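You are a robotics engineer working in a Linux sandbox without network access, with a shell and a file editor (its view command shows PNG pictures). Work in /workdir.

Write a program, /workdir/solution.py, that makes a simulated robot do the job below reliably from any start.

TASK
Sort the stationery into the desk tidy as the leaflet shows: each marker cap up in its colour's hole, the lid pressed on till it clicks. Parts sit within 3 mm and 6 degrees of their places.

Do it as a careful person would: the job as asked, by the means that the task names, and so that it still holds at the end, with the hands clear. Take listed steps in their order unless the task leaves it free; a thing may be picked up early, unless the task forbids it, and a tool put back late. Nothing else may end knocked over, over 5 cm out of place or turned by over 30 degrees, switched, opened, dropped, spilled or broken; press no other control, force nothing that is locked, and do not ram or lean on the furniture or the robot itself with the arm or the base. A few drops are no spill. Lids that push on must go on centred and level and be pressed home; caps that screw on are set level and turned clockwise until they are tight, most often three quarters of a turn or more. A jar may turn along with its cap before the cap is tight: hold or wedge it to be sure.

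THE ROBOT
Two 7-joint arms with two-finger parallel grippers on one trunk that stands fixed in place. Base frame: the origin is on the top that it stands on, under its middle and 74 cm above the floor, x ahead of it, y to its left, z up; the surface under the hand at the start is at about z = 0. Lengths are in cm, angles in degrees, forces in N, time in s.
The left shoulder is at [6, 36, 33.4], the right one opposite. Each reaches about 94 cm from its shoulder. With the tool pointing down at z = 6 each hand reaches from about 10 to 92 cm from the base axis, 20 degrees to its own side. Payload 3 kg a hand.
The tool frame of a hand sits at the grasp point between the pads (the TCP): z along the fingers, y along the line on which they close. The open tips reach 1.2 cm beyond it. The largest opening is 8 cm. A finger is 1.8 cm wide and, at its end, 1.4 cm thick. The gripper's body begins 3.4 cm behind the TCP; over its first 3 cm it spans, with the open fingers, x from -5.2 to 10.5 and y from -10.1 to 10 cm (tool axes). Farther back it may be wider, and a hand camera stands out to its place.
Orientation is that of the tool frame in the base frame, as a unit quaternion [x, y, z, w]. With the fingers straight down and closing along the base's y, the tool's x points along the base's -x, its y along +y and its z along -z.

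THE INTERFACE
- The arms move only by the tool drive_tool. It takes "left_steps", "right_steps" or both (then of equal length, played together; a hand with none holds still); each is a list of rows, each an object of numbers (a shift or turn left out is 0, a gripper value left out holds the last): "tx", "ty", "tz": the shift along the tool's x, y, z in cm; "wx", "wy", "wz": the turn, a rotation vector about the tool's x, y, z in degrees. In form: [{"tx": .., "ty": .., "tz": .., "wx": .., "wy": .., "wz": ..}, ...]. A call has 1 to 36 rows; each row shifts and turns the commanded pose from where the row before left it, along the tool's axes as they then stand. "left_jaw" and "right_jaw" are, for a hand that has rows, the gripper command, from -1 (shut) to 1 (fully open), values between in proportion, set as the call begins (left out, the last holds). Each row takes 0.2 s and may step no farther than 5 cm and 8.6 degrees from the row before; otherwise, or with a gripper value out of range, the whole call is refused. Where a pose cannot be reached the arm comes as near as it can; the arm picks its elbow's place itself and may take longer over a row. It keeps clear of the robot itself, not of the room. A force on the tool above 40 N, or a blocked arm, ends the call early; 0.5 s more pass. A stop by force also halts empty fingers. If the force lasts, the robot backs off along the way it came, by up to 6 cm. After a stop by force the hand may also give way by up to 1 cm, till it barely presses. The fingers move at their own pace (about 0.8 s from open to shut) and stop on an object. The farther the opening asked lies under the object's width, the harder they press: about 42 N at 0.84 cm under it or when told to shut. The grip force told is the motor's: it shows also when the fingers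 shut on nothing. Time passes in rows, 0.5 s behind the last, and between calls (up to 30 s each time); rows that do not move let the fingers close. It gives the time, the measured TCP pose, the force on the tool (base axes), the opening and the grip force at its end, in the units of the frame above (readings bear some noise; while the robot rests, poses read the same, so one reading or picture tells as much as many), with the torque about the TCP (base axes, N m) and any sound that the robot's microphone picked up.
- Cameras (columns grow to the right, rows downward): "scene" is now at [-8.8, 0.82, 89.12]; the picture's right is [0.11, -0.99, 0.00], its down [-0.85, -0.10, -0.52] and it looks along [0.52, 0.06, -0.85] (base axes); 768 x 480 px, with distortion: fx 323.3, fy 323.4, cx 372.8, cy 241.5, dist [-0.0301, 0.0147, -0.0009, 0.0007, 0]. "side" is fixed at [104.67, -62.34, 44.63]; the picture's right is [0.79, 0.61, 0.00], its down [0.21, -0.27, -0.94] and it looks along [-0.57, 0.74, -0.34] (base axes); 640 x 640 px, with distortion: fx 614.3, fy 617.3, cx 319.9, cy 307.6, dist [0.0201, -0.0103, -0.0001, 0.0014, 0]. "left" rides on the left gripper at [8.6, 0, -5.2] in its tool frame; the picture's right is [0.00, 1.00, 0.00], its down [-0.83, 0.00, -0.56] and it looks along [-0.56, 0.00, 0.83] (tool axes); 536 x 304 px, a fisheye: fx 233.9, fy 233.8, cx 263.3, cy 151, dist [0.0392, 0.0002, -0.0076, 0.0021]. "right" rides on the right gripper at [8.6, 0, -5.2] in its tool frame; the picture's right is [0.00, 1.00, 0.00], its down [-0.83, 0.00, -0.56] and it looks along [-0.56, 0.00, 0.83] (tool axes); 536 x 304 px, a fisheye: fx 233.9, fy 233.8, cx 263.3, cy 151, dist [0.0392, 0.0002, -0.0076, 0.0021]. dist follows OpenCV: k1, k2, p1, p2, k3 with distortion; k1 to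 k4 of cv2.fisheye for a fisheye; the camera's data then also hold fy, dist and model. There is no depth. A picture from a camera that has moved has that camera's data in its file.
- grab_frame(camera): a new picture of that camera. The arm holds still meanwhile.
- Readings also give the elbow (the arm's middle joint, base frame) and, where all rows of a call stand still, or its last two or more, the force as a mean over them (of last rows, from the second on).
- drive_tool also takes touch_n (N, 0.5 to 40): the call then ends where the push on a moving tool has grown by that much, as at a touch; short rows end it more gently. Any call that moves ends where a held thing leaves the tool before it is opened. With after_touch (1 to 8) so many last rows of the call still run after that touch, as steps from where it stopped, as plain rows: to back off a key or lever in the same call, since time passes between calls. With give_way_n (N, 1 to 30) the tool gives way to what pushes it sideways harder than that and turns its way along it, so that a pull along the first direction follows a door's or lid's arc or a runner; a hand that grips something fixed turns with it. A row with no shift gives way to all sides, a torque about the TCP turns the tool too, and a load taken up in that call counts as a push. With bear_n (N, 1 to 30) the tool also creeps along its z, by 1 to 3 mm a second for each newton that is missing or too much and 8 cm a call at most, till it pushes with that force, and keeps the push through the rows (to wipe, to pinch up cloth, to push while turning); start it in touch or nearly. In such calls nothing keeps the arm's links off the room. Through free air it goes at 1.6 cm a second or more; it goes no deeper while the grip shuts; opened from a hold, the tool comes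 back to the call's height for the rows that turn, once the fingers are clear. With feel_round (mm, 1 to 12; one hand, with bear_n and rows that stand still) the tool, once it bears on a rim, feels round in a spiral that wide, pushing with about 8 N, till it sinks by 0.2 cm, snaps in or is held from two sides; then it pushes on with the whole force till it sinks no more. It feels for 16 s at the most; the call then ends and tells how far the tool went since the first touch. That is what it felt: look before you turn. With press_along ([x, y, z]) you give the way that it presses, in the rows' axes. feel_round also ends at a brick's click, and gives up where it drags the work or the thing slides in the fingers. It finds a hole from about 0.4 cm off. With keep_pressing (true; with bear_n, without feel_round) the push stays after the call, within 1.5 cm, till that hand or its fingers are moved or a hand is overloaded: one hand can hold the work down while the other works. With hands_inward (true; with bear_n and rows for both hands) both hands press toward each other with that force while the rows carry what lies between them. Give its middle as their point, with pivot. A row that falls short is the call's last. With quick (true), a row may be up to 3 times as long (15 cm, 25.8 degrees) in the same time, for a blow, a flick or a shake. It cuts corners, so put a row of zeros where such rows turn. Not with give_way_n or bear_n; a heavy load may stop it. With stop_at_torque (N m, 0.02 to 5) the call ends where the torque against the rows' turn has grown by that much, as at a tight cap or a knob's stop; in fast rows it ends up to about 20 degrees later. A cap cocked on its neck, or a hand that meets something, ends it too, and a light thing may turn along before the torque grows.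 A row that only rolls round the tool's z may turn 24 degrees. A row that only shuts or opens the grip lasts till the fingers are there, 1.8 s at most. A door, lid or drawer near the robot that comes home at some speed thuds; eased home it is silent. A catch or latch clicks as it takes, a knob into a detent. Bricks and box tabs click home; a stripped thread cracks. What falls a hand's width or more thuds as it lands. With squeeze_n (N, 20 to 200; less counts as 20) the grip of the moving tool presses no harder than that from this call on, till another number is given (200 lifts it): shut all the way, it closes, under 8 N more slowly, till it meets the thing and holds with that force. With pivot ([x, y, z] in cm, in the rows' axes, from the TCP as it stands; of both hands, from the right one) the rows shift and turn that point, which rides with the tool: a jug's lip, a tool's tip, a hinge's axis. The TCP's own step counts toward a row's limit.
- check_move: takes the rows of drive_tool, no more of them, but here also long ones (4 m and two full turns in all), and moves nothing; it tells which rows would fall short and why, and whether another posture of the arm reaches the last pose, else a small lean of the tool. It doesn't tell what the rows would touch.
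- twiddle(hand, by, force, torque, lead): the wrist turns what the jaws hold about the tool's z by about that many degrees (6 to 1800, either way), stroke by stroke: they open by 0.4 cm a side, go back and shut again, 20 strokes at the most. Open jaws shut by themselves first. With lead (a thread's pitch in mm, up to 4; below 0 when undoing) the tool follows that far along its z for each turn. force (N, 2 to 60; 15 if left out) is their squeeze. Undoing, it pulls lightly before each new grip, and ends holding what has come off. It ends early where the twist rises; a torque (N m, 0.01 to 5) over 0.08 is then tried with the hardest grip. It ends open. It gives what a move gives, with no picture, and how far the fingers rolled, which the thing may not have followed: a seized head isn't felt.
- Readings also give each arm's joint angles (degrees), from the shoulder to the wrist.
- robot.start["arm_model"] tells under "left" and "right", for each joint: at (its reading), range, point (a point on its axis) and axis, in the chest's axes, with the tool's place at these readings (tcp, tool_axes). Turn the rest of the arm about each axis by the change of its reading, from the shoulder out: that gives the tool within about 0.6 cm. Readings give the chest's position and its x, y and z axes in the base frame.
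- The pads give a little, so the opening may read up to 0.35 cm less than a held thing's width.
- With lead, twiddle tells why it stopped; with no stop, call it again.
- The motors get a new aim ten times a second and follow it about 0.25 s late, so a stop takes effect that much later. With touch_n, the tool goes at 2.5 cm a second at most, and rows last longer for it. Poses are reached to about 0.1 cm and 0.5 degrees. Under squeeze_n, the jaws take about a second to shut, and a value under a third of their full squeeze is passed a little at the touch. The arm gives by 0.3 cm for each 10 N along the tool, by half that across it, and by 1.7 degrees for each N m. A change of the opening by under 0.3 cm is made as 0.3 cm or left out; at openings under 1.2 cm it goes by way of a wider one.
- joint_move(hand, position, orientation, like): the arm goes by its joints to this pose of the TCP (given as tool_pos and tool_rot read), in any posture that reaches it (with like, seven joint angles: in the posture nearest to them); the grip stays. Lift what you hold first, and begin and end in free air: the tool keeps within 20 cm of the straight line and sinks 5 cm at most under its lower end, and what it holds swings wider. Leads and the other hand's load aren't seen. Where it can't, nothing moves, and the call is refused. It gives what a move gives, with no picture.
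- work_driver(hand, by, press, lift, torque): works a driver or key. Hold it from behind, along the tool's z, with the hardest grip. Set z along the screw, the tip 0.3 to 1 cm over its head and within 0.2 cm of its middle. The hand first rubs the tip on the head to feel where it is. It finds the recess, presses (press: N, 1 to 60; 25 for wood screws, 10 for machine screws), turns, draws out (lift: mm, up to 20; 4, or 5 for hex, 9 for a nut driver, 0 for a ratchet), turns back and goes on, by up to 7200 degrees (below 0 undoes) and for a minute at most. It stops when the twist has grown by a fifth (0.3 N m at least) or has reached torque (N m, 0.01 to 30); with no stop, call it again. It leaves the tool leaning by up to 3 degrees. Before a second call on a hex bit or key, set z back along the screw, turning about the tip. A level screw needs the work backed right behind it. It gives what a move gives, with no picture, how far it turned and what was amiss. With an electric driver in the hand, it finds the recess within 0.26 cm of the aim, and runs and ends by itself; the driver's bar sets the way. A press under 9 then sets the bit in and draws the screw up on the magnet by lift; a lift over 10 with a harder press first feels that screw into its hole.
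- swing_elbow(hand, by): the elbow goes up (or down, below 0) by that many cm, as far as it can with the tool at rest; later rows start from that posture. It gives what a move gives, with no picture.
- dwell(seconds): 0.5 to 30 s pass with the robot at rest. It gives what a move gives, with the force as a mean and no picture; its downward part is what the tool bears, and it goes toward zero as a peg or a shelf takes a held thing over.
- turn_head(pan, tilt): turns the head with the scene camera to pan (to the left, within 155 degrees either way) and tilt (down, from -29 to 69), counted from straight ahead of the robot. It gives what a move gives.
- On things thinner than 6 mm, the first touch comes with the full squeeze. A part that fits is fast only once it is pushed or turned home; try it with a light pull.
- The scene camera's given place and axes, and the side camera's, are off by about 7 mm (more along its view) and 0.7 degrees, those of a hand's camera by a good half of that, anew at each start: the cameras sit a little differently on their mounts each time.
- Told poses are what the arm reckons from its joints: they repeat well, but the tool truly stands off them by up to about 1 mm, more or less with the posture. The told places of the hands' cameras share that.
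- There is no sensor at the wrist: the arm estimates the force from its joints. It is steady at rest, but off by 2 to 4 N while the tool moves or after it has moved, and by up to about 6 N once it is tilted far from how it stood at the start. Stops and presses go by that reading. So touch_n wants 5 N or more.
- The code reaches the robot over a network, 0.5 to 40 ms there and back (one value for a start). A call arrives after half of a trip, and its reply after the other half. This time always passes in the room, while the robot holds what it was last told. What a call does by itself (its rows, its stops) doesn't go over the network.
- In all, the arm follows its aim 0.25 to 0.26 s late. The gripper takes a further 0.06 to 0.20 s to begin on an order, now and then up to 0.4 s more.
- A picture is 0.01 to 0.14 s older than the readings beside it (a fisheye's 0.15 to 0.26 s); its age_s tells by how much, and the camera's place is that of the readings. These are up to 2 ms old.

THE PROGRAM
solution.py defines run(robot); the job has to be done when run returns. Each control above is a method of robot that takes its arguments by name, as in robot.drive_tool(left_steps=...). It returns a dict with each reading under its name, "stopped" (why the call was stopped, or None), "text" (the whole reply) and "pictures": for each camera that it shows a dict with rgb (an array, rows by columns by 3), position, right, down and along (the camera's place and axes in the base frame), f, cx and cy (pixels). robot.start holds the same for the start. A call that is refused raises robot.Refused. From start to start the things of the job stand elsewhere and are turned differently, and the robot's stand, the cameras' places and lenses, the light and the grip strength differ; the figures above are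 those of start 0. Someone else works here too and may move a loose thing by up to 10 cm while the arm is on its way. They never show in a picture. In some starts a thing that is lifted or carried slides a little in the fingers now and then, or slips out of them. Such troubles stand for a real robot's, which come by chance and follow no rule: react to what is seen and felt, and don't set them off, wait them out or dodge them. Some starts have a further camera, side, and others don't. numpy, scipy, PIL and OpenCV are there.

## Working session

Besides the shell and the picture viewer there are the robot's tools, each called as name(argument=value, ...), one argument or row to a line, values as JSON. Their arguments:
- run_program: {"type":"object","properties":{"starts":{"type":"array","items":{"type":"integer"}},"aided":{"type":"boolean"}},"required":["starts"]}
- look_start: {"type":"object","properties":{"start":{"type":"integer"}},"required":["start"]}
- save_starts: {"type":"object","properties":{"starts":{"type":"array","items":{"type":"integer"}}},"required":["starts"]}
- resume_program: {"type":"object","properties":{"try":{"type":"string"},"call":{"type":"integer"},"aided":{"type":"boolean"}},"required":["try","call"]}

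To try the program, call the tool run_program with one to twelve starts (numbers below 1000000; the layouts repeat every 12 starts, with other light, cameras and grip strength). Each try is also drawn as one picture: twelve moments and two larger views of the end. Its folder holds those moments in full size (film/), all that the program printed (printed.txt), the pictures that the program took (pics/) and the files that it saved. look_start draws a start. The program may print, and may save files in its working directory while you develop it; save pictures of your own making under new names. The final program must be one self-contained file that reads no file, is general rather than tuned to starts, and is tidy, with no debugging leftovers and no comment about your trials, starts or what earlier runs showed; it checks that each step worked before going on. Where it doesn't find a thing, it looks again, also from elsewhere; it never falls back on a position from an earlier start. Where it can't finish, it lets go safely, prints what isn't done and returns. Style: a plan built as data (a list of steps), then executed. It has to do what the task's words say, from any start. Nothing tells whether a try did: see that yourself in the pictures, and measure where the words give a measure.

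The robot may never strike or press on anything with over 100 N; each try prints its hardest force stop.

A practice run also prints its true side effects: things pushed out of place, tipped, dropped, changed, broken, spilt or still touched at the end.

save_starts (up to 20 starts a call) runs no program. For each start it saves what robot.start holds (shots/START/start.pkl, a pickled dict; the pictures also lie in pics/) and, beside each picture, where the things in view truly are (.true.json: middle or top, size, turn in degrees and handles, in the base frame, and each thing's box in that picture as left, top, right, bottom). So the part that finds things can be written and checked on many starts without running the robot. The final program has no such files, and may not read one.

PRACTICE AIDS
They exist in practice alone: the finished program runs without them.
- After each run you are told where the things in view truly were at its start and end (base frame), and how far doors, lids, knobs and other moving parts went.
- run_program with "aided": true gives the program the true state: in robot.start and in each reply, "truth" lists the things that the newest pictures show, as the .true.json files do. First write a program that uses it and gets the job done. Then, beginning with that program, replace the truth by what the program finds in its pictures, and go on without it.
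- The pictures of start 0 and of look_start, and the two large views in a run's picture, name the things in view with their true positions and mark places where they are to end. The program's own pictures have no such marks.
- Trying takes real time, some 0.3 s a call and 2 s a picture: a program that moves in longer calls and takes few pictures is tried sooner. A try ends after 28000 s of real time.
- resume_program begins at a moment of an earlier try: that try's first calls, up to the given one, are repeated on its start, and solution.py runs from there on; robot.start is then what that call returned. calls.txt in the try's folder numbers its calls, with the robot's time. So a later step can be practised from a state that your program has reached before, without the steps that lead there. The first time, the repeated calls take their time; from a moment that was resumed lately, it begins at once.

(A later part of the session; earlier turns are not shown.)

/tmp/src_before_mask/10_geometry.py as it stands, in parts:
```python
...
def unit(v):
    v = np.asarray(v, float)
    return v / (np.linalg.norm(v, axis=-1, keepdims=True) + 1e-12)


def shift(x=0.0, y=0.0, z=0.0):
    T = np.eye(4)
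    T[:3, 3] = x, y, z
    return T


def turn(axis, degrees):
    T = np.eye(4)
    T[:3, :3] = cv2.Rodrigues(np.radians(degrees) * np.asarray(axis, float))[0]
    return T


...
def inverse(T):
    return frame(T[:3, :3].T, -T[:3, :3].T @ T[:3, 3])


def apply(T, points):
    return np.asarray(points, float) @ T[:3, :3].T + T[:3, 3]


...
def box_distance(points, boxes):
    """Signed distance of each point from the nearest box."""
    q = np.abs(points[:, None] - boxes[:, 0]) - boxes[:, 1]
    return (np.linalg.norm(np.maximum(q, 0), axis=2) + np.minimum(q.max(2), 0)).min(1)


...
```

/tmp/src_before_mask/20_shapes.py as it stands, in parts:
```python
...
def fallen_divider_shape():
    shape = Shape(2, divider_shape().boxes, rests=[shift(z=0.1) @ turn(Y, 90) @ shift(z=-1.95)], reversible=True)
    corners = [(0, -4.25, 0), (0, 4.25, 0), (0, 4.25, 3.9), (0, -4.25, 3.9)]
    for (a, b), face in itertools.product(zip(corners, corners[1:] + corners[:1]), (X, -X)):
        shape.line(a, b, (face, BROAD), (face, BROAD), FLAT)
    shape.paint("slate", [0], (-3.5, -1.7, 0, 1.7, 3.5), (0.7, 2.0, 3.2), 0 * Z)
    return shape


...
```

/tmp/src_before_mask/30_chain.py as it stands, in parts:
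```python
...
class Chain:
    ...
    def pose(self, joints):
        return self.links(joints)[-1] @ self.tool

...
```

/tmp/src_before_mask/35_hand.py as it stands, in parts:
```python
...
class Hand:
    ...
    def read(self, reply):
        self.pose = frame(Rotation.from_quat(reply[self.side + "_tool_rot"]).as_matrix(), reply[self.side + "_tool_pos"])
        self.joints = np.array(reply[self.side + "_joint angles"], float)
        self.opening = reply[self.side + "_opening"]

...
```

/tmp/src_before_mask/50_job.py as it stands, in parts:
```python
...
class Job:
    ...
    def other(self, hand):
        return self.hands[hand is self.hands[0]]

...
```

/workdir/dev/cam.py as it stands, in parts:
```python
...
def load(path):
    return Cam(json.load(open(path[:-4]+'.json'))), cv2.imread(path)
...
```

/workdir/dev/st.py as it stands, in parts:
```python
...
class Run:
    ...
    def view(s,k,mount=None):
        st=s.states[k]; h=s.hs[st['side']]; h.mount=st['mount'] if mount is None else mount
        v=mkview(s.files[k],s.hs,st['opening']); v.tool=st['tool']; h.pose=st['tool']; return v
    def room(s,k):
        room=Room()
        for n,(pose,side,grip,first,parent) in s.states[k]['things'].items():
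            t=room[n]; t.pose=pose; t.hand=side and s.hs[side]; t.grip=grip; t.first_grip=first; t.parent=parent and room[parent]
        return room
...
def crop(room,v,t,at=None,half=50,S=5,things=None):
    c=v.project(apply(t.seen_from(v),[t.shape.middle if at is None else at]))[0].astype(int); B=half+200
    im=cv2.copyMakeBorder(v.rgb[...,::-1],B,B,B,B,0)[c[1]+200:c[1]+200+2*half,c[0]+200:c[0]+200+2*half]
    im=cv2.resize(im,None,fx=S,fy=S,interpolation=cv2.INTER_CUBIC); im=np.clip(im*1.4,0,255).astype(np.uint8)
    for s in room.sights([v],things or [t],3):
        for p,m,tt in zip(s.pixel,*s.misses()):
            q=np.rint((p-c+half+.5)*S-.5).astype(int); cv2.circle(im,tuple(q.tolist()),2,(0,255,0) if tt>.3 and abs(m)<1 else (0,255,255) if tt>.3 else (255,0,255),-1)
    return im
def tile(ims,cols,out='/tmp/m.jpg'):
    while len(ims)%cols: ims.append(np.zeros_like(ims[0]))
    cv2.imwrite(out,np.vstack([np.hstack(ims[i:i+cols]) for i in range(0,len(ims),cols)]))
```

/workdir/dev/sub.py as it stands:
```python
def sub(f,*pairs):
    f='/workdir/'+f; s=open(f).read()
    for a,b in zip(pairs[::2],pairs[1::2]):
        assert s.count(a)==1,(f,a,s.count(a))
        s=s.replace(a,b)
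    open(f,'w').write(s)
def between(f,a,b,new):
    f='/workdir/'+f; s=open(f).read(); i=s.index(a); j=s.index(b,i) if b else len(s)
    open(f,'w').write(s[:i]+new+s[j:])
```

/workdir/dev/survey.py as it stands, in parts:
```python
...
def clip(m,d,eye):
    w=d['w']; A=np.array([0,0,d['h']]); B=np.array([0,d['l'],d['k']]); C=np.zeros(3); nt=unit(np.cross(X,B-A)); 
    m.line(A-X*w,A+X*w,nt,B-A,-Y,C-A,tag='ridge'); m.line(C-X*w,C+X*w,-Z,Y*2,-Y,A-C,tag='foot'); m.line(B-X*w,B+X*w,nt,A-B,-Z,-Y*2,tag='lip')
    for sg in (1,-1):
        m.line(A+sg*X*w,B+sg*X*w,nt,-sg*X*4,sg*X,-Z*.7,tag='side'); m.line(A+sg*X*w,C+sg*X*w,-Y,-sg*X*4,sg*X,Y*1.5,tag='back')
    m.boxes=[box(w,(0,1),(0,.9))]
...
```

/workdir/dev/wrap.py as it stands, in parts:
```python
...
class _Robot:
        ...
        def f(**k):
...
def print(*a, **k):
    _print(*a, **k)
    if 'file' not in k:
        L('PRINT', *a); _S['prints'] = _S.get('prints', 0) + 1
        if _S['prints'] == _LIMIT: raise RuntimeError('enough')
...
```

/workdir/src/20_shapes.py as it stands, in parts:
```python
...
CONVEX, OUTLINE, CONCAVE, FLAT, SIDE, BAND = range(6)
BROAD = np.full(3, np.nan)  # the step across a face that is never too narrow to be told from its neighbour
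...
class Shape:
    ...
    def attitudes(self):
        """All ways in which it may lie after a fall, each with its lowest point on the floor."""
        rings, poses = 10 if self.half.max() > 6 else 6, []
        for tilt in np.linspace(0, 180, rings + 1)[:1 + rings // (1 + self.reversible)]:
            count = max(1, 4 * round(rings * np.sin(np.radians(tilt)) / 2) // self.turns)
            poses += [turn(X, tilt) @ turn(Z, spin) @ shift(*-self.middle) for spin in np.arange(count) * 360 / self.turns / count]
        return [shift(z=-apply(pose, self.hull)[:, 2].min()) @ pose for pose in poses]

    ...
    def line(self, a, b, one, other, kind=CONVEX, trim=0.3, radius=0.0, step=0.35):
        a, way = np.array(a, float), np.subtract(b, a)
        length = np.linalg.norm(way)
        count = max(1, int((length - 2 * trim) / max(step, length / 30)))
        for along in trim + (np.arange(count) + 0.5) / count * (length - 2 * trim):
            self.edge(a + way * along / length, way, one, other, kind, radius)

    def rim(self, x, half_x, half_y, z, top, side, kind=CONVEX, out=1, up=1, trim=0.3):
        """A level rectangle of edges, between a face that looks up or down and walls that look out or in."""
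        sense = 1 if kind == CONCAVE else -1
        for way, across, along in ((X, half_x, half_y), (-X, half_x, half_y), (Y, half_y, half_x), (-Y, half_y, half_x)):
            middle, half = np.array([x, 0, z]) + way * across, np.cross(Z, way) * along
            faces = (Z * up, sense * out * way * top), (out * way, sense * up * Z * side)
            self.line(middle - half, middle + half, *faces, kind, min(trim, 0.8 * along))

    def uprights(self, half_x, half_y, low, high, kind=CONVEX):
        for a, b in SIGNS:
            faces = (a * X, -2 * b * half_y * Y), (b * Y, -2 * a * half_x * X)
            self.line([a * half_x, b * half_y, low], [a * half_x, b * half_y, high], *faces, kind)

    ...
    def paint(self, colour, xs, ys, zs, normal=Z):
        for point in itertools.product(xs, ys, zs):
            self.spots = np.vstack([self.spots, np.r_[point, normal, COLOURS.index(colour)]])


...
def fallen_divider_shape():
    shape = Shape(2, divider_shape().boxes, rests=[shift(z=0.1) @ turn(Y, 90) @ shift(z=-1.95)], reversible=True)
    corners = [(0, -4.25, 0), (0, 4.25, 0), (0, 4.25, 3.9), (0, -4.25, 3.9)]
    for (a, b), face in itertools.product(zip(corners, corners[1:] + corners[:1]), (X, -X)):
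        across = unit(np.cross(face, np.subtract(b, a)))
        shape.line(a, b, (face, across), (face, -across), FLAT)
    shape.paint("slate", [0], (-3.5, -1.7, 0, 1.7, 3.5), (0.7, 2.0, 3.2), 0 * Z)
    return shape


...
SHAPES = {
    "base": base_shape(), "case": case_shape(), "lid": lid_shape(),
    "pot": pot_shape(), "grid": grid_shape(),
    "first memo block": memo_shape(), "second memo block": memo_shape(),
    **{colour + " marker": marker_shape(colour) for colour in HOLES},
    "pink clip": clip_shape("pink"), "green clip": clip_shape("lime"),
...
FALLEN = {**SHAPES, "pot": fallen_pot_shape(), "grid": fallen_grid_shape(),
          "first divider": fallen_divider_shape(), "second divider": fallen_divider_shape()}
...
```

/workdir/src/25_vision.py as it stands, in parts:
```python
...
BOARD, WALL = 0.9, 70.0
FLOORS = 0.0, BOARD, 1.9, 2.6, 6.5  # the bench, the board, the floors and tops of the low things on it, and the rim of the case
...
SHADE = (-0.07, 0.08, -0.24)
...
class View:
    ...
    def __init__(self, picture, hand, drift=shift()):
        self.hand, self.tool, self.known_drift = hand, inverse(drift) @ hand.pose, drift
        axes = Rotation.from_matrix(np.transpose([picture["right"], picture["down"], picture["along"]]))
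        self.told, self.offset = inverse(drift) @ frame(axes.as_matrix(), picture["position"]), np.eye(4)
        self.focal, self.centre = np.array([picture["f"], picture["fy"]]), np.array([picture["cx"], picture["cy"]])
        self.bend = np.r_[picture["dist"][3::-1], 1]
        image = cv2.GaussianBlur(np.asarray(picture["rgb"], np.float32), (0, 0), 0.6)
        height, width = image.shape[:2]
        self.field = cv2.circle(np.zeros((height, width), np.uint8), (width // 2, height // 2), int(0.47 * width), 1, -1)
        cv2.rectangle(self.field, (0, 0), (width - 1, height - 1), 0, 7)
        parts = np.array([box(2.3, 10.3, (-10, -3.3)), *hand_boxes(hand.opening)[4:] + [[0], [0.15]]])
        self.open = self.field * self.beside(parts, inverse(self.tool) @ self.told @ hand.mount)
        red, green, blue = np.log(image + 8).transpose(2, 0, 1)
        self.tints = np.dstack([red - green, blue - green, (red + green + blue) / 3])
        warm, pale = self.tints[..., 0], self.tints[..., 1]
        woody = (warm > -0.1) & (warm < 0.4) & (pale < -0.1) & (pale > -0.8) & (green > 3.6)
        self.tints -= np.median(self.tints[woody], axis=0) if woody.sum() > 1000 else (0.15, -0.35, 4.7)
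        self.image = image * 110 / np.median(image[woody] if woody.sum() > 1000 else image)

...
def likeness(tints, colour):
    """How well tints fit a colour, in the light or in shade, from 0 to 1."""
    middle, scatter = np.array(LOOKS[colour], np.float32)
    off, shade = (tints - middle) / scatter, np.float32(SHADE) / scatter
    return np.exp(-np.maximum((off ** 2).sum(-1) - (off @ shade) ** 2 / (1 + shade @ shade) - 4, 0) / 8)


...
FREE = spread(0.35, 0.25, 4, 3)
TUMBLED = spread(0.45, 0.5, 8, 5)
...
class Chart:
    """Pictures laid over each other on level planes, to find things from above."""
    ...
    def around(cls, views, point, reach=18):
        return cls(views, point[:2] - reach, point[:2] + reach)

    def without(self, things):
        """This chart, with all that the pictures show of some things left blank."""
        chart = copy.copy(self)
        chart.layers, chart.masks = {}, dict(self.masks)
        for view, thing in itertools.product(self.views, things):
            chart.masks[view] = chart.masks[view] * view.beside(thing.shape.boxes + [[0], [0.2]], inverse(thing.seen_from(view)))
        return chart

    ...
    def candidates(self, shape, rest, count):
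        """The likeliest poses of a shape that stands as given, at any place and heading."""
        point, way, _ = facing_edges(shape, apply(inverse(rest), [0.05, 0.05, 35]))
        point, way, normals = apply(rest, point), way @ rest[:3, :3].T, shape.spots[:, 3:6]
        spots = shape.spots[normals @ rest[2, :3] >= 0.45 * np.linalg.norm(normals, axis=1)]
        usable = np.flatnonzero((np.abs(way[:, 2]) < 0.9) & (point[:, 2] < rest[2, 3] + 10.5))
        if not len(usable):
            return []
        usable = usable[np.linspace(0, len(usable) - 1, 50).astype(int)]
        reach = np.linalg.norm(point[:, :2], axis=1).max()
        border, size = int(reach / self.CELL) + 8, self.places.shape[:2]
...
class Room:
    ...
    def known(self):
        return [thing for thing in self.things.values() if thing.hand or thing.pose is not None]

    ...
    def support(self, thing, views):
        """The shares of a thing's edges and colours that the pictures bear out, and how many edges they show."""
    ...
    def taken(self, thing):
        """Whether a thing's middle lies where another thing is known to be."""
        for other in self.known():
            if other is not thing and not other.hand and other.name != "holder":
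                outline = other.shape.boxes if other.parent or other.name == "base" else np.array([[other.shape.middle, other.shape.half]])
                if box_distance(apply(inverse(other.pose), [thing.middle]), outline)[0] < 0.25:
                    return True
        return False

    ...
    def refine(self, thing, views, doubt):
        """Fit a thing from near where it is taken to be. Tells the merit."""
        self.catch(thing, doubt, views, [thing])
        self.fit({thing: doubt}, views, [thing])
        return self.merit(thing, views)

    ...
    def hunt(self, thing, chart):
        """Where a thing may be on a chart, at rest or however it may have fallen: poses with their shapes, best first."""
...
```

View /tmp/m.jpg

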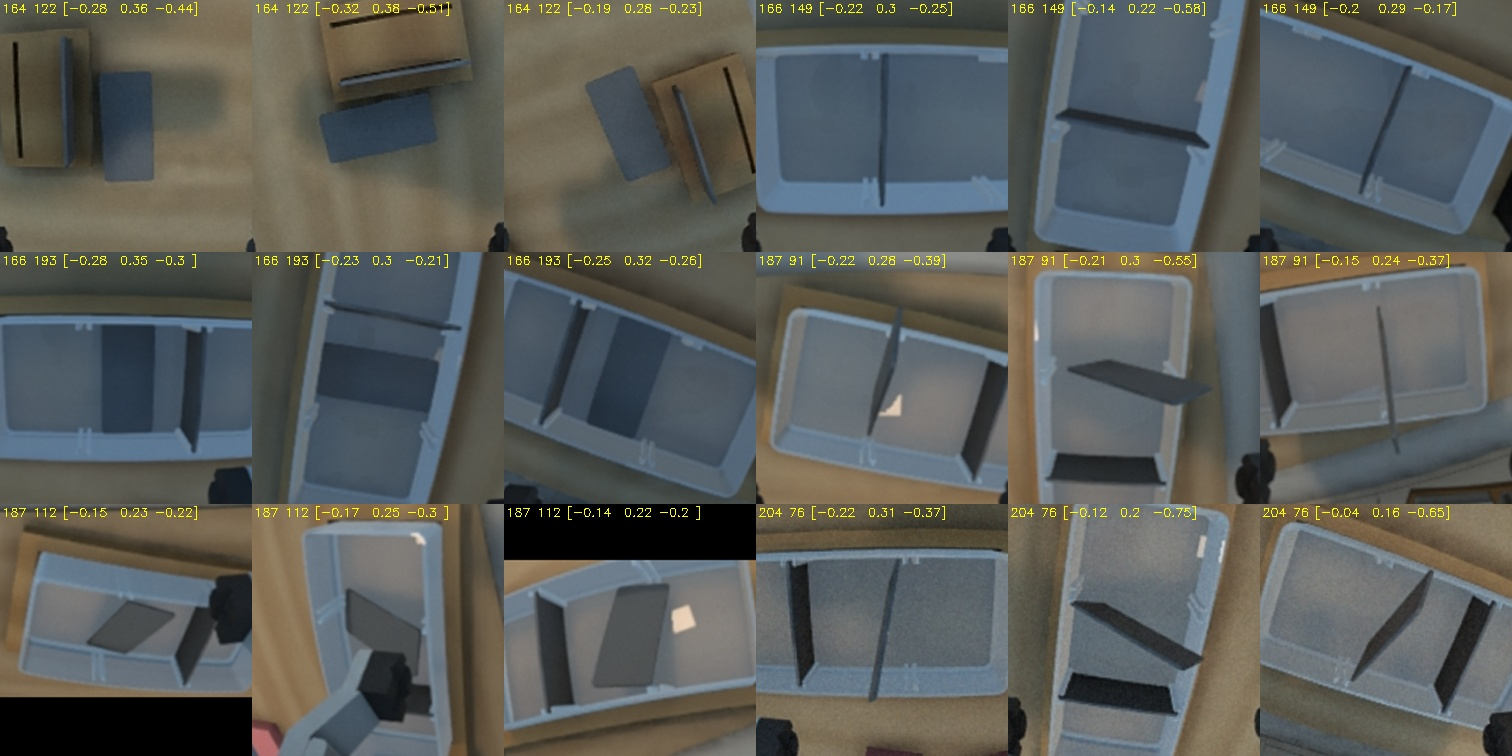

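```bash
cd /workdir && grep -n 'tints' src/*.py | cut -c1-170 && python3 - <<'E'
exec(open('dev/sub.py').read())
sub('src/20_shapes.py',
'''        across = unit(np.cross(face, np.subtract(b, a)))
        shape.line(a, b, (face, across), (face, -across), FLAT)
    shape.paint("slate"''',
'''        shape.line(a, b, (face, BROAD), (face, BROAD), FLAT)
    shape.paint("slate"''')
sub('src/25_vision.py',
'''        self.tints = np.dstack([red - green, blue - green, (red + green + blue) / 3])
''',
'''        light = (red + green + blue) / 3
        darker = cv2.morphologyEx(cv2.GaussianBlur(light, (0, 0), 1), cv2.MORPH_BLACKHAT, np.ones((51, 51), np.uint8))
        self.tints = np.dstack([red - green, blue - green, light, darker])
''',
'''        self.tints -= np.median(self.tints[woody], axis=0) if''','''        self.tints[..., :3] -= np.median(self.tints[woody, :3], axis=0) if''',
'''    """How well tints fit a colour, in the light or in shade, from 0 to 1."""''',
'''    """How well tints fit a colour, in the light or in shade, from 0 to 1. Slate has to be darker than what lies round it."""''',
'''    off, shade = (tints - middle) / scatter, np.float32(SHADE) / scatter
    return np.exp(-np.maximum((off ** 2).sum(-1) - (off @ shade) ** 2 / (1 + shade @ shade) - 4, 0) / 8)
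''',
'''    off, shade = (tints[..., :3] - middle) / scatter, np.float32(SHADE) / scatter
    fit = np.exp(-np.maximum((off ** 2).sum(-1) - (off @ shade) ** 2 / (1 + shade @ shade) - 4, 0) / 8)
    return fit * np.clip(tints[..., 3] / 0.15 - 0.6, 0, 1) if colour == "slate" else fit
''')
E
cat > dev/t48.py <<'E'
exec(open('/workdir/dev/st.py').read())
ims=[]
for run,k,name,near,true in pickle.load(open('/tmp/hb.pkl','rb')):
    if (run[-3:],k) not in (('166',193),('187',91),('204',76),('188',126),('163',31)): continue
    r=Run(run); vs=[r.view(j) for j in (k-2,k-1,k)]
    for v in vs:
        im=v.rgb[...,::-1].copy(); l=likeness(v.tints,'slate'); im[...,2]=np.maximum(im[...,2],l*255); ims.append(cv2.resize(im,None,fx=.8,fy=.8))
tile(ims,3)
E
python3 dev/t48.py; OMP_NUM_THREADS=1 python3 dev/hb.py divider | cut -c1-150
```

```text
src/25_vision.py:36:        self.tints = np.dstack([red - green, blue - green, (red + green + blue) / 3])
src/25_vision.py:37:        warm, pale = self.tints[..., 0], self.tints[..., 1]
src/25_vision.py:39:        self.tints -= np.median(self.tints[woody], axis=0) if woody.sum() > 1000 else (0.15, -0.35, 4.7)
src/25_vision.py:83:def likeness(tints, colour):
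src/25_vision.py:84:    """How well tints fit a colour, in the light or in shade, from 0 to 1."""
src/25_vision.py:86:    off, shade = (tints - middle) / scatter, np.float32(SHADE) / scatter
src/25_vision.py:215:        tints = sample(self.view.tints, self.view.project(apply(self.pose, spots[:, :3])))
src/25_vision.py:216:        return [(spot[6], likeness(tint, COLOURS[int(spot[6])])) for tint, spot in zip(tints, spots)]
src/25_vision.py:250:                    value = likeness(sample(view.tints, pixels), colour)
021_start162 first divider k29 [ 47.9 -18.8   1. ] hit -  24.9/0.82/88 13.8/0.91/27 15.3/0.83/31  18s
021_start162 second divider k29 [ 48.  -22.8   3.4] hit 0  0.1/0.93/124 27.1/0.82/88 15.8/0.91/27  18s
021_start162 second divider k51 [ 54.8 -19.9   1.9] hit 0  0.2/0.84/186 14.6/0.65/94 23.5/0.78/34  19s
021_start163 first divider k31 [57.  -0.4  1.9] hit 0  0.3/0.93/186 13.8/0.69/67 22.0/0.75/40  17s
021_start163 second divider k71 [56.7 -0.3  1.8] hit 0  0.2/0.93/146 8.3/0.62/158 2.4/0.63/131  19s
022_start164 first divider k122 [ 50.3 -18.7   1. ] hit 0  0.2/0.98/186 12.0/0.64/89 19.6/0.82/88  19s
022_start164 second divider k125 [ 48.  -22.6   3.4] hit 0  0.1/0.97/137 17.5/0.95/62 15.7/0.85/62  19s
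022_start164 first divider k132 [ 50.4 -16.3   1. ] hit 0  0.2/0.96/186 7.0/0.78/112 20.2/0.95/67  20s
022_start164 second divider k151 [ 51.6 -13.5   1. ] hit 0  0.2/0.96/186 7.5/0.78/108 13.1/0.92/11  20s
022_start166 first divider k133 [ 51.2 -12.1   1. ] hit 0  0.1/0.99/186 2.5/0.66/185 15.9/0.78/38  19s
022_start166 first divider k149 [46.4 14.   4.3] hit 0  0.6/0.87/154 16.0/0.78/135 14.8/0.78/152  21s
022_start166 second divider k171 [ 45.6 -24.1   2.6] hit -  3.3/0.77/149  19s
022_start166 first divider k193 [46.5 16.3  2.4] hit -  18.6/0.88/116 16.5/0.83/138 12.8/0.76/172  22s
024_start186 first divider k36 [ 48.  -26.7   3.4] hit 0  0.2/0.99/84 4.6/0.75/115 6.3/0.63/112  19s
024_start186 second divider k36 [ 48.  -22.7   3.4] hit 0  0.2/0.93/113 4.7/1.00/48 2.4/0.63/112  13s
024_start187 second divider k91 [41.5  6.7  6.6] hit 0  0.1/0.91/177 16.3/0.86/117 13.3/0.79/146  16s
024_start187 second divider k112 [43.5  8.   4.4] hit 0  0.1/0.98/168 9.6/0.74/150 11.2/0.67/142  16s
024_start188 second divider k106 [ 48.  -22.9   3.4] hit 0  0.1/0.96/146 21.5/0.88/98 21.5/0.85/85  15s
024_start188 first divider k109 [ 48.  -22.9   3.4] hit 0  1.0/0.86/134 10.0/0.71/123 13.4/0.69/131  13s
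024_start188 second divider k116 [ 48.4 -32.3   0.6] hit -  18.6/0.72/36  17s
024_start188 second divider k126 [ 47.3 -34.1   0.1] hit 0  0.2/0.99/186 12.3/0.93/69 18.6/0.77/91  17s
025_start194 first divider k68 [ 48.  -17.7   3.4] hit 0  0.1/0.98/152 18.7/0.77/38 2.4/0.68/168  15s
025_start194 second divider k240 [ 48.  -21.7   3.4] hit 0  0.2/0.93/152  16s
026_start194 second divider k77 [ 48.  -17.7   3.4] hit 0  0.1/0.93/152 2.0/0.75/156 18.4/0.93/43  20s
026_start204 second divider k76 [41.9 19.   6.1] hit 0  0.8/0.89/172 15.1/0.94/38 6.7/0.87/88  16s
026_start206 second divider k77 [ 48.  -17.7   3.4] hit 0  0.3/0.92/152 19.2/0.88/59 2.0/0.70/156  17s
{0: 22, 1: 0, 2: 0, '-': 4}
```

View /tmp/m.jpg

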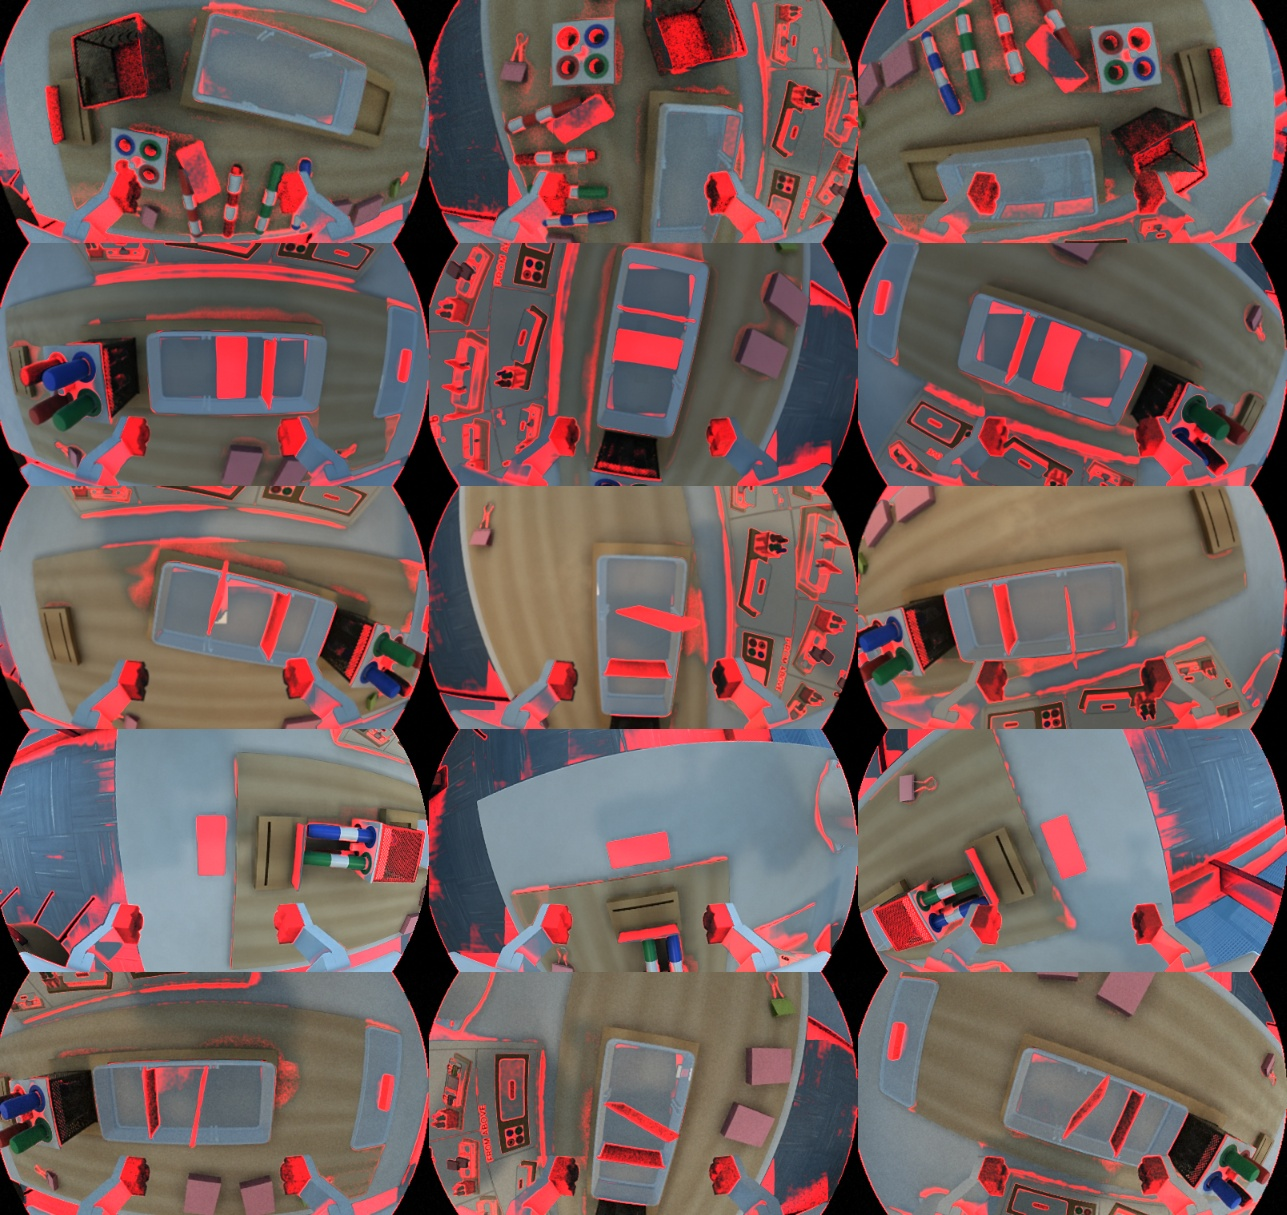

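```bash
cd /workdir && python3 - <<'E'
exec(open('dev/sub.py').read())
sub('src/25_vision.py',
'''        light = (red + green + blue) / 3
        darker = cv2.morphologyEx(cv2.GaussianBlur(light, (0, 0), 1), cv2.MORPH_BLACKHAT, np.ones((51, 51), np.uint8))
        self.tints = np.dstack([red - green, blue - green, light, darker])
''',
'''        darker = cv2.morphologyEx(cv2.GaussianBlur(red, (0, 0), 1), cv2.MORPH_BLACKHAT, np.ones((55, 55), np.uint8))
        self.tints = np.dstack([red - green, blue - green, (red + green + blue) / 3, darker])
''',
'''                outline = other.shape.boxes if other.parent or other.name == "base" else np.array([[other.shape.middle, other.shape.half]])
                if box_distance(apply(inverse(other.pose), [thing.middle]), outline)[0] < 0.25:
''',
'''                shape, core = other.shape, apply(inverse(other.pose), [thing.middle, thing.middle + 0.5 * Z])
                outline = shape.boxes if other.parent or other.name == "base" else np.array([[shape.middle, shape.half]])
                if box_distance(core, outline).max() < 0.25:
''')
E
OMP_NUM_THREADS=1 python3 dev/hb.py divider | cut -c1-150
```

```text
021_start162 first divider k29 [ 47.9 -18.8   1. ] hit 0  0.2/0.92/173 5.3/0.95/43 13.8/0.91/27  15s
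021_start162 second divider k29 [ 48.  -22.8   3.4] hit 0  0.1/0.93/124 4.6/0.92/173 15.8/0.91/27  16s
021_start162 second divider k51 [ 54.8 -19.9   1.9] hit 0  0.2/0.84/186 14.6/0.65/94 23.5/0.78/34  13s
021_start163 first divider k31 [57.  -0.4  1.9] hit 0  0.3/0.93/186 13.8/0.69/67 2.7/0.62/168  15s
021_start163 second divider k71 [56.7 -0.3  1.8] hit 1  22.6/0.96/186 0.2/0.93/146 8.3/0.62/158  16s
022_start164 first divider k122 [ 50.3 -18.7   1. ] hit 0  0.2/0.98/186 12.0/0.64/89 6.3/0.68/119  17s
022_start164 second divider k125 [ 48.  -22.6   3.4] hit 0  0.1/0.97/137 5.2/0.97/186 18.8/0.82/62  18s
022_start164 first divider k132 [ 50.4 -16.3   1. ] hit 0  0.1/0.96/186 7.0/0.78/112 2.2/0.65/141  19s
022_start164 second divider k151 [ 51.6 -13.5   1. ] hit 0  0.2/0.96/186 7.5/0.78/108 2.7/0.64/145  15s
022_start166 first divider k133 [ 51.2 -12.1   1. ] hit 0  0.1/0.99/186 11.7/0.73/155 2.5/0.66/185  21s
022_start166 first divider k149 [46.4 14.   4.3] hit 0  0.6/0.87/154 14.8/0.77/152 13.6/0.75/163  19s
022_start166 second divider k171 [ 45.6 -24.1   2.6] hit 0  0.2/0.97/186 3.3/0.77/149  19s
022_start166 first divider k193 [46.5 16.3  2.4] hit 0  0.2/0.76/184 12.8/0.76/171 12.2/0.75/168  20s
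024_start186 first divider k36 [ 48.  -26.7   3.4] hit 0  0.2/0.99/84 4.6/0.75/115 6.3/0.63/112  19s
024_start186 second divider k36 [ 48.  -22.7   3.4] hit 0  0.2/0.93/113 4.7/1.00/48 2.4/0.63/112  19s
024_start187 second divider k91 [41.5  6.7  6.6] hit 0  0.1/0.91/177 13.1/0.86/123 9.1/0.71/97  19s
024_start187 second divider k112 [43.5  8.   4.4] hit 0  0.1/0.98/168 15.1/0.73/165 19.1/0.74/150  20s
024_start188 second divider k106 [ 48.  -22.9   3.4] hit 0  0.1/0.96/146 2.9/0.98/186 13.0/0.84/109  19s
024_start188 first divider k109 [ 48.  -22.9   3.4] hit 0  1.0/0.86/134 2.9/0.94/186 13.4/0.69/131  15s
024_start188 second divider k116 [ 48.4 -32.3   0.6] hit 0  0.1/0.94/186 3.3/0.68/147 5.5/0.67/89  17s
024_start188 second divider k126 [ 47.3 -34.1   0.1] hit 0  0.2/0.99/186 14.0/0.85/170 10.5/0.80/162  16s
025_start194 first divider k68 [ 48.  -17.7   3.4] hit 0  0.1/0.98/152 4.3/0.67/134 18.2/0.86/67  18s
025_start194 second divider k240 [ 48.  -21.7   3.4] hit 0  0.2/0.93/152  17s
026_start194 second divider k77 [ 48.  -17.7   3.4] hit 0  0.1/0.93/152 2.0/0.75/156 19.4/0.78/91  19s
026_start204 second divider k76 [41.9 19.   6.1] hit 0  0.8/0.89/172 17.4/0.83/111 15.1/0.94/38  18s
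026_start206 second divider k77 [ 48.  -17.7   3.4] hit 0  0.3/0.92/152 19.2/0.88/59 2.0/0.70/156  20s
{0: 25, 1: 1, 2: 0, '-': 0}
```

```bash
cd /workdir && cat > dev/t49.py <<'E'
exec(open('/workdir/dev/st.py').read())
r=Run('026_start204'); k=76; room=r.room(k); t=room['second divider']; vs=[r.view(j) for j in (k-2,k-1,k)]; t.shape=FALLEN[t.name]
print([x for x in r.states[k]['truth'] if x['name']=='divider'])
ims=[]
for a in (30,35,40):
    t.pose=shift(41.9,19.0,6.1)@turn(Z,-102)@turn(X,a)@shift(z=-1.95); room.fit({t:FREE},vs,[t]); print(a,t.middle,t.pose[:3,0],t.pose[:3,1],round(t.foot,2),room.support(t,vs))
ims+=[crop(room,v,t,half=60,S=4) for v in vs]
t.pose=None
p,s=room.hunt(t,Chart.around(vs,np.array([41.8,20.5,2])))[0]; t.pose,t.shape=p,s; print(t.middle,t.pose[:3,0],t.pose[:3,1],round(t.foot,2),room.support(t,vs))
ims+=[crop(room,v,t,half=60,S=4) for v in vs]
tile(ims,3)
E
OMP_NUM_THREADS=1 python3 dev/t49.py
```

```text
[{'name': 'divider', 'centre': [41.7, 13.2, 4.3], 'size': [0.2, 8.5, 3.9], 'yaw': -90.0, 'tilt': 0, 'foot_top_z': [2.3, 6.2]}, {'name': 'divider', 'centre': [41.9, 19.0, 6.1], 'size': [0.2, 8.5, 3.9], 'yaw': -102.0, 'tilt': 33, 'foot_top_z': [2.2, 10.1]}]
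30 [41.94 18.94  5.96] [-0.23 -0.97  0.01] [ 0.87 -0.2   0.45] 2.31 (np.float64(0.7503929228090368), np.float64(0.9285571829132412), 171)
35 [41.96 18.95  6.01] [-0.22 -0.98  0.01] [ 0.86 -0.19  0.48] 2.27 (np.float64(0.724590402652439), np.float64(0.9210464754830237), 174)
40 [41.97 18.96  6.04] [-0.22 -0.98  0.02] [ 0.84 -0.18  0.5 ] 2.21 (np.float64(0.7136085387068526), np.float64(0.9133002999036208), 176)
[42.14 18.72  5.52] [-0.2  -0.98  0.01] [ 0.84 -0.16  0.52] 1.64 (np.float64(0.9102557886504798), np.float64(0.8712900470132413), 176)
```

View /tmp/m.jpg

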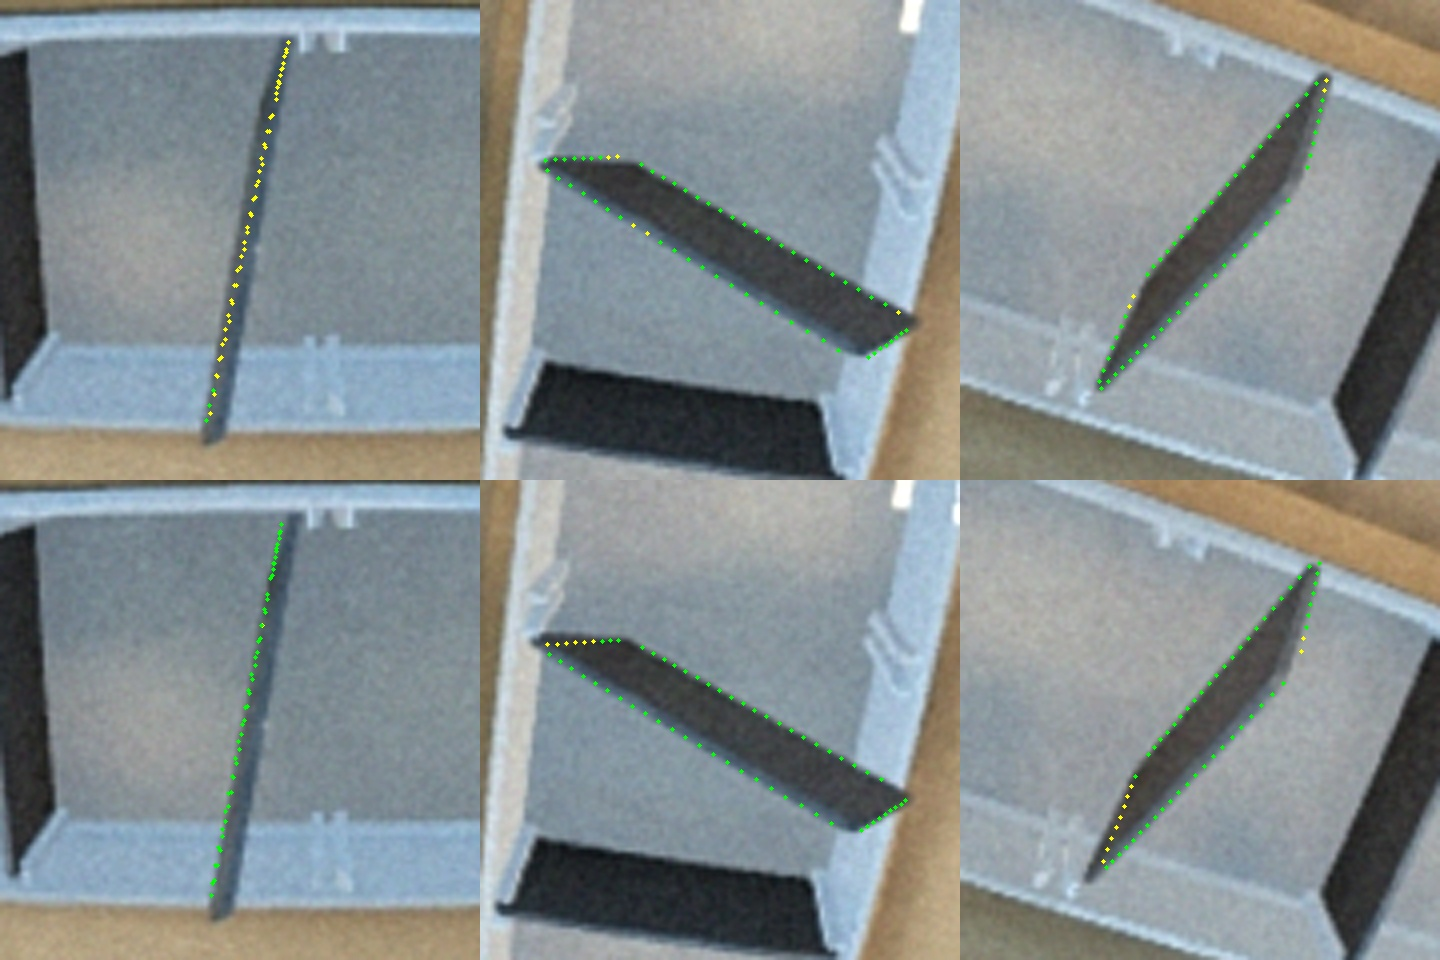

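```bash
cd /workdir && python3 - <<'E'
exec(open('dev/sub.py').read())
sub('src/20_shapes.py',
'''    corners = [(0, -4.25, 0), (0, 4.25, 0), (0, 4.25, 3.9), (0, -4.25, 3.9)]
    for (a, b), face in itertools.product(zip(corners, corners[1:] + corners[:1]), (X, -X)):
        shape.line(a, b, (face, BROAD), (face, BROAD), FLAT)
''',
'''    for z, up in ((3.9, 1), (0, -1)):
        shape.rim(0, 0.1, 4.25, z, 0.2, 3.9, OUTLINE, up=up)
    shape.uprights(0.1, 4.25, 0, 3.9, OUTLINE)
''')
sub('src/25_vision.py','[0.05, 0.05, 35]','[0.1, 0.1, 35]')
E
sed -i 's/\[0.1, 0.1, 35\]/[0.15, 0.15, 35]/' src/25_vision.py; OMP_NUM_THREADS=1 python3 dev/t49.py | tail -4; OMP_NUM_THREADS=1 python3 dev/hb.py divider | cut -c1-150
```

```text
30 [42.   18.95  6.06] [-0.22 -0.97  0.07] [ 0.83 -0.15  0.54] 2.13 (np.float64(0.9825382796626851), np.float64(0.863339432037395), 179)
35 [42.   18.93  5.99] [-0.22 -0.97  0.07] [ 0.83 -0.15  0.54] 2.04 (np.float64(0.9662677000797915), np.float64(0.8690380040718162), 181)
40 [41.99 18.93  6.  ] [-0.22 -0.97  0.06] [ 0.82 -0.15  0.55] 2.03 (np.float64(0.9683738683961769), np.float64(0.8707902102366738), 182)
[42.01 18.96  6.07] [-0.22 -0.97  0.07] [ 0.82 -0.14  0.55] 2.11 (np.float64(0.9834068257056526), np.float64(0.864810507712157), 180)
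021_start162 first divider k29 [ 47.9 -18.8   1. ] hit 0  0.1/0.92/173 13.8/0.91/27 15.3/0.83/31  21s
021_start162 second divider k29 [ 48.  -22.8   3.4] hit 0  0.1/0.93/124 4.7/0.92/173 15.8/0.91/27  20s
021_start162 second divider k51 [ 54.8 -19.9   1.9] hit 0  0.3/0.85/187 14.6/0.65/94 23.5/0.78/34  21s
021_start163 first divider k31 [57.  -0.4  1.9] hit 0  0.3/0.92/192 13.8/0.69/67 22.0/0.75/40  20s
021_start163 second divider k71 [56.7 -0.3  1.8] hit 1  22.6/0.94/188 0.1/0.92/150 8.3/0.62/158  20s
022_start164 first divider k122 [ 50.3 -18.7   1. ] hit 0  0.1/0.98/187 12.0/0.64/89 2.5/0.61/192  21s
022_start164 second divider k125 [ 48.  -22.6   3.4] hit 0  0.1/0.97/137 5.2/0.97/187 17.1/0.94/55  19s
022_start164 first divider k132 [ 50.4 -16.3   1. ] hit 0  0.1/0.97/186 7.0/0.78/112 17.3/0.88/16  20s
022_start164 second divider k151 [ 51.6 -13.5   1. ] hit 0  0.1/0.96/187 7.5/0.78/108 13.1/0.92/11  21s
022_start166 first divider k133 [ 51.2 -12.1   1. ] hit 0  0.1/0.99/190 11.8/0.68/171 2.4/0.66/191  21s
022_start166 first divider k149 [46.4 14.   4.3] hit -  16.0/0.76/141 13.7/0.73/165 16.4/0.75/134  19s
022_start166 second divider k171 [ 45.6 -24.1   2.6] hit 0  0.1/0.97/186 3.3/0.77/149  20s
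022_start166 first divider k193 [46.5 16.3  2.4] hit 0  0.1/0.78/184 12.7/0.77/170 13.8/0.77/165  19s
024_start186 first divider k36 [ 48.  -26.7   3.4] hit 0  0.2/0.99/84 4.6/0.75/115 6.3/0.63/112  20s
024_start186 second divider k36 [ 48.  -22.7   3.4] hit 0  0.2/0.93/113 2.4/0.63/112 8.3/0.64/124  20s
024_start187 second divider k91 [41.5  6.7  6.6] hit 0  0.1/0.96/183 8.9/0.92/73 9.1/0.71/97  19s
024_start187 second divider k112 [43.5  8.   4.4] hit 0  0.1/0.98/172 6.9/0.99/39 11.9/0.62/165  20s
024_start188 second divider k106 [ 48.  -22.9   3.4] hit 0  0.1/0.96/146 2.9/0.98/187 13.3/0.74/112  19s
024_start188 first divider k109 [ 48.  -22.9   3.4] hit 0  1.0/0.86/134 2.9/0.95/186 13.8/0.71/140  22s
024_start188 second divider k116 [ 48.4 -32.3   0.6] hit 0  0.1/0.94/190 20.2/0.62/117 20.5/0.65/94  19s
024_start188 second divider k126 [ 47.3 -34.1   0.1] hit 0  0.1/0.99/186 14.7/0.84/170 12.4/0.94/65  21s
025_start194 first divider k68 [ 48.  -17.7   3.4] hit 0  0.1/0.98/152 19.5/0.70/90 2.3/0.64/146  19s
025_start194 second divider k240 [ 48.  -21.7   3.4] hit 0  0.2/0.93/152 2.0/0.62/168 4.5/0.94/28  20s
026_start194 second divider k77 [ 48.  -17.7   3.4] hit 0  0.1/0.93/152 19.5/0.69/92 18.6/0.74/38  19s
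026_start204 second divider k76 [41.9 19.   6.1] hit 0  0.1/0.98/180 15.1/0.94/38 18.5/0.78/119  19s
026_start206 second divider k77 [ 48.  -17.7   3.4] hit 0  0.3/0.92/152 19.2/0.88/59 3.6/0.65/183  19s
{0: 24, 1: 1, 2: 0, '-': 1}
```

```bash
cd /workdir && cat > dev/t50.py <<'E'
exec(open('/workdir/dev/st.py').read())
for run,k,name,near,true in pickle.load(open('/tmp/hb.pkl','rb')):
    if (run[-3:],k) not in (('166',149),('187',91),('204',76),('187',112),('166',193)): continue
    r=Run(run); room=r.room(k); t=room[name]; vs=[r.view(j) for j in (k-2,k-1,k)]; t.pose=None; t.parent=None
    ch=Chart.around(vs,near); bl=ch.without([o for o in room.known() if o.name not in ('base','case')])
    U,F=SHAPES[name],FALLEN[name]
    for label,t.shape,rests,floors,c in (('usual',U,U.rests,FLOORS,ch),('usual b',U,U.rests,FLOORS,bl),('flat',F,F.rests,FLOORS,ch),('flat b',F,F.rests,FLOORS,bl),('tumb',F,F.attitudes(),(BOARD,2.3),ch),('tumb b',F,F.attitudes(),(BOARD,2.3),bl)):
        g=sorted(((l,p,i) for q in rests for z in floors for i,(l,p) in enumerate(c.candidates(t.shape,shift(z=z)@q,6))),key=lambda g:-g[0])
        out=[]; n=0
        for l,t.pose,i in g:
            if room.taken(t): continue
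            if np.linalg.norm(t.middle-true)<1.2 and len(out)<3: out.append('%d:%.2f(%d)'%(n,l,i))
            n+=1
        t.pose=None
        print(run,k,label,'top %.2f'%g[0][0],apply(g[0][1],t.shape.middle),out)
E
OMP_NUM_THREADS=1 python3 dev/t50.py
```

```text
022_start166 149 usual top 1.27 [46.49  3.65  8.95] ['12:1.02(4)']
022_start166 149 usual b top 1.04 [52.19 20.75  4.35] ['1:1.02(0)', '12:1.00(4)']
022_start166 149 flat top 0.76 [33.29 27.35  2.  ] []
022_start166 149 flat b top 0.55 [46.19 15.65  2.7 ] []
022_start166 149 tumb top 1.20 [34.49 27.35  2.85] ['1:1.19(0)', '54:0.91(4)']
022_start166 149 tumb b top 1.19 [46.19 14.15  4.25] ['0:1.19(0)', '4:1.04(0)', '5:1.03(1)']
022_start166 193 usual top 1.27 [46.28  3.64  8.95] []
022_start166 193 usual b top 1.02 [52.88 22.84  2.45] []
022_start166 193 flat top 1.24 [46.58 16.54  2.  ] ['0:1.20(0)', '1:1.20(1)']
022_start166 193 flat b top 1.24 [46.58 16.54  2.  ] ['0:1.20(0)', '1:1.20(1)']
022_start166 193 tumb top 1.24 [46.58 16.54  2.4 ] ['0:1.24(0)', '1:1.23(1)', '2:1.20(0)']
022_start166 193 tumb b top 1.24 [46.58 16.54  2.4 ] ['0:1.24(0)', '1:1.23(1)', '2:1.20(0)']
024_start187 91 usual top 1.26 [46.79 23.33  8.95] []
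024_start187 91 usual b top 1.02 [39.59 20.03  4.35] []
024_start187 91 flat top 0.71 [45.59 17.33  2.7 ] []
024_start187 91 flat b top 0.55 [32.39 12.83  0.1 ] []
024_start187 91 tumb top 1.18 [44.69 13.73  4.25] ['1:1.01(0)', '4:0.96(0)', '8:0.95(0)']
024_start187 91 tumb b top 1.01 [41.39  6.83  5.56] ['0:1.01(0)', '2:0.96(0)', '3:0.95(0)']
024_start187 112 usual top 1.21 [45.8  14.96  2.45] []
024_start187 112 usual b top 1.15 [37.1   9.86  2.45] []
024_start187 112 flat top 0.89 [43.7   8.66  2.7 ] []
024_start187 112 flat b top 0.89 [43.7   8.66  2.7 ] []
024_start187 112 tumb top 1.17 [45.2  13.76  4.25] ['1:1.14(0)', '2:1.12(0)', '15:0.94(1)']
024_start187 112 tumb b top 1.14 [43.4   7.76  4.51] ['0:1.14(0)', '1:1.12(0)', '10:0.94(0)']
026_start204 76 usual top 1.31 [41.71  3.39  8.95] ['19:0.97(5)']
026_start204 76 usual b top 1.03 [35.41  6.39  3.35] ['4:0.97(1)']
026_start204 76 flat top 0.90 [25.81 19.59  6.6 ] []
026_start204 76 flat b top 0.57 [41.71 16.59  2.7 ] []
026_start204 76 tumb top 1.06 [41.71 13.29  4.25] ['0:1.05(0)', '16:0.93(2)', '20:0.91(2)']
026_start204 76 tumb b top 1.05 [41.71 18.99  5.56] ['0:1.05(0)', '3:0.93(0)', '5:0.91(0)']
```

```bash
cd /workdir && cat > dev/t51.py <<'E'
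exec(open('/workdir/dev/st.py').read())
for run,k,name,near,true in pickle.load(open('/tmp/hb.pkl','rb')):
    if (run[-3:],k) not in (('166',149),): continue
    r=Run(run); room=r.room(k); t=room[name]; vs=[r.view(j) for j in (k-2,k-1,k)]; t.pose=None; t.parent=None
    print([x for x in r.states[k]['truth'] if x['name']=='divider'])
    ch=Chart.around(vs,near); bl=ch.without([o for o in room.known() if o.name not in ('base','case')])
    t.shape=F=FALLEN[name]
    g=sorted(((l,p,i) for q in F.attitudes() for z in (BOARD,2.3) for i,(l,p) in enumerate(bl.candidates(t.shape,shift(z=z)@q,6))),key=lambda g:-g[0])
    t.pose=g[0][1]; ims=[]
    for d in (None,TUMBLED,FREE):
        if d is not None: room.refine(t,vs,d)
        print(t.middle,t.pose[:3,0],t.pose[:3,1],room.support(t,vs),room.taken(t))
    ims+=[crop(room,v,t,half=60,S=4) for v in vs]
    t.pose=g[0][1]; room.refine(t,vs,FREE); print(t.middle,t.pose[:3,0],t.pose[:3,1],room.support(t,vs),room.taken(t))
    ims+=[crop(room,v,t,half=60,S=4) for v in vs]
tile(ims,3)
E
OMP_NUM_THREADS=1 python3 dev/t51.py
```

```text
[{'name': 'divider', 'centre': [46.4, 14.0, 4.3], 'size': [0.2, 8.5, 3.9], 'yaw': -91.0, 'tilt': 0, 'foot_top_z': [2.3, 6.2]}, {'name': 'divider', 'centre': [48.0, -22.6, 3.4], 'size': [0.2, 8.5, 3.9], 'yaw': 91.0, 'tilt': 0, 'foot_top_z': [1.4, 5.3]}]
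[46.19 14.15  4.25] [0. 1. 0.] [-1.  0.  0.] (np.float64(0.536264947903901), np.float64(0.9624662824946901), 156) False
[46.71 13.82  3.06] [ 0.02  0.99 -0.12] [-1.    0.02 -0.  ] (np.float64(0.6198803475292151), np.float64(0.9352321097927709), 82) False
[46.42 13.93  3.17] [ 0.03  1.   -0.06] [-1.    0.03 -0.04] (np.float64(0.6966701227070492), np.float64(0.9779589721560479), 98) False
[46.43 13.96  3.36] [ 0.02  1.   -0.05] [-1.    0.02 -0.04] (np.float64(0.6915219165158204), np.float64(0.9895952805228856), 86) False
```

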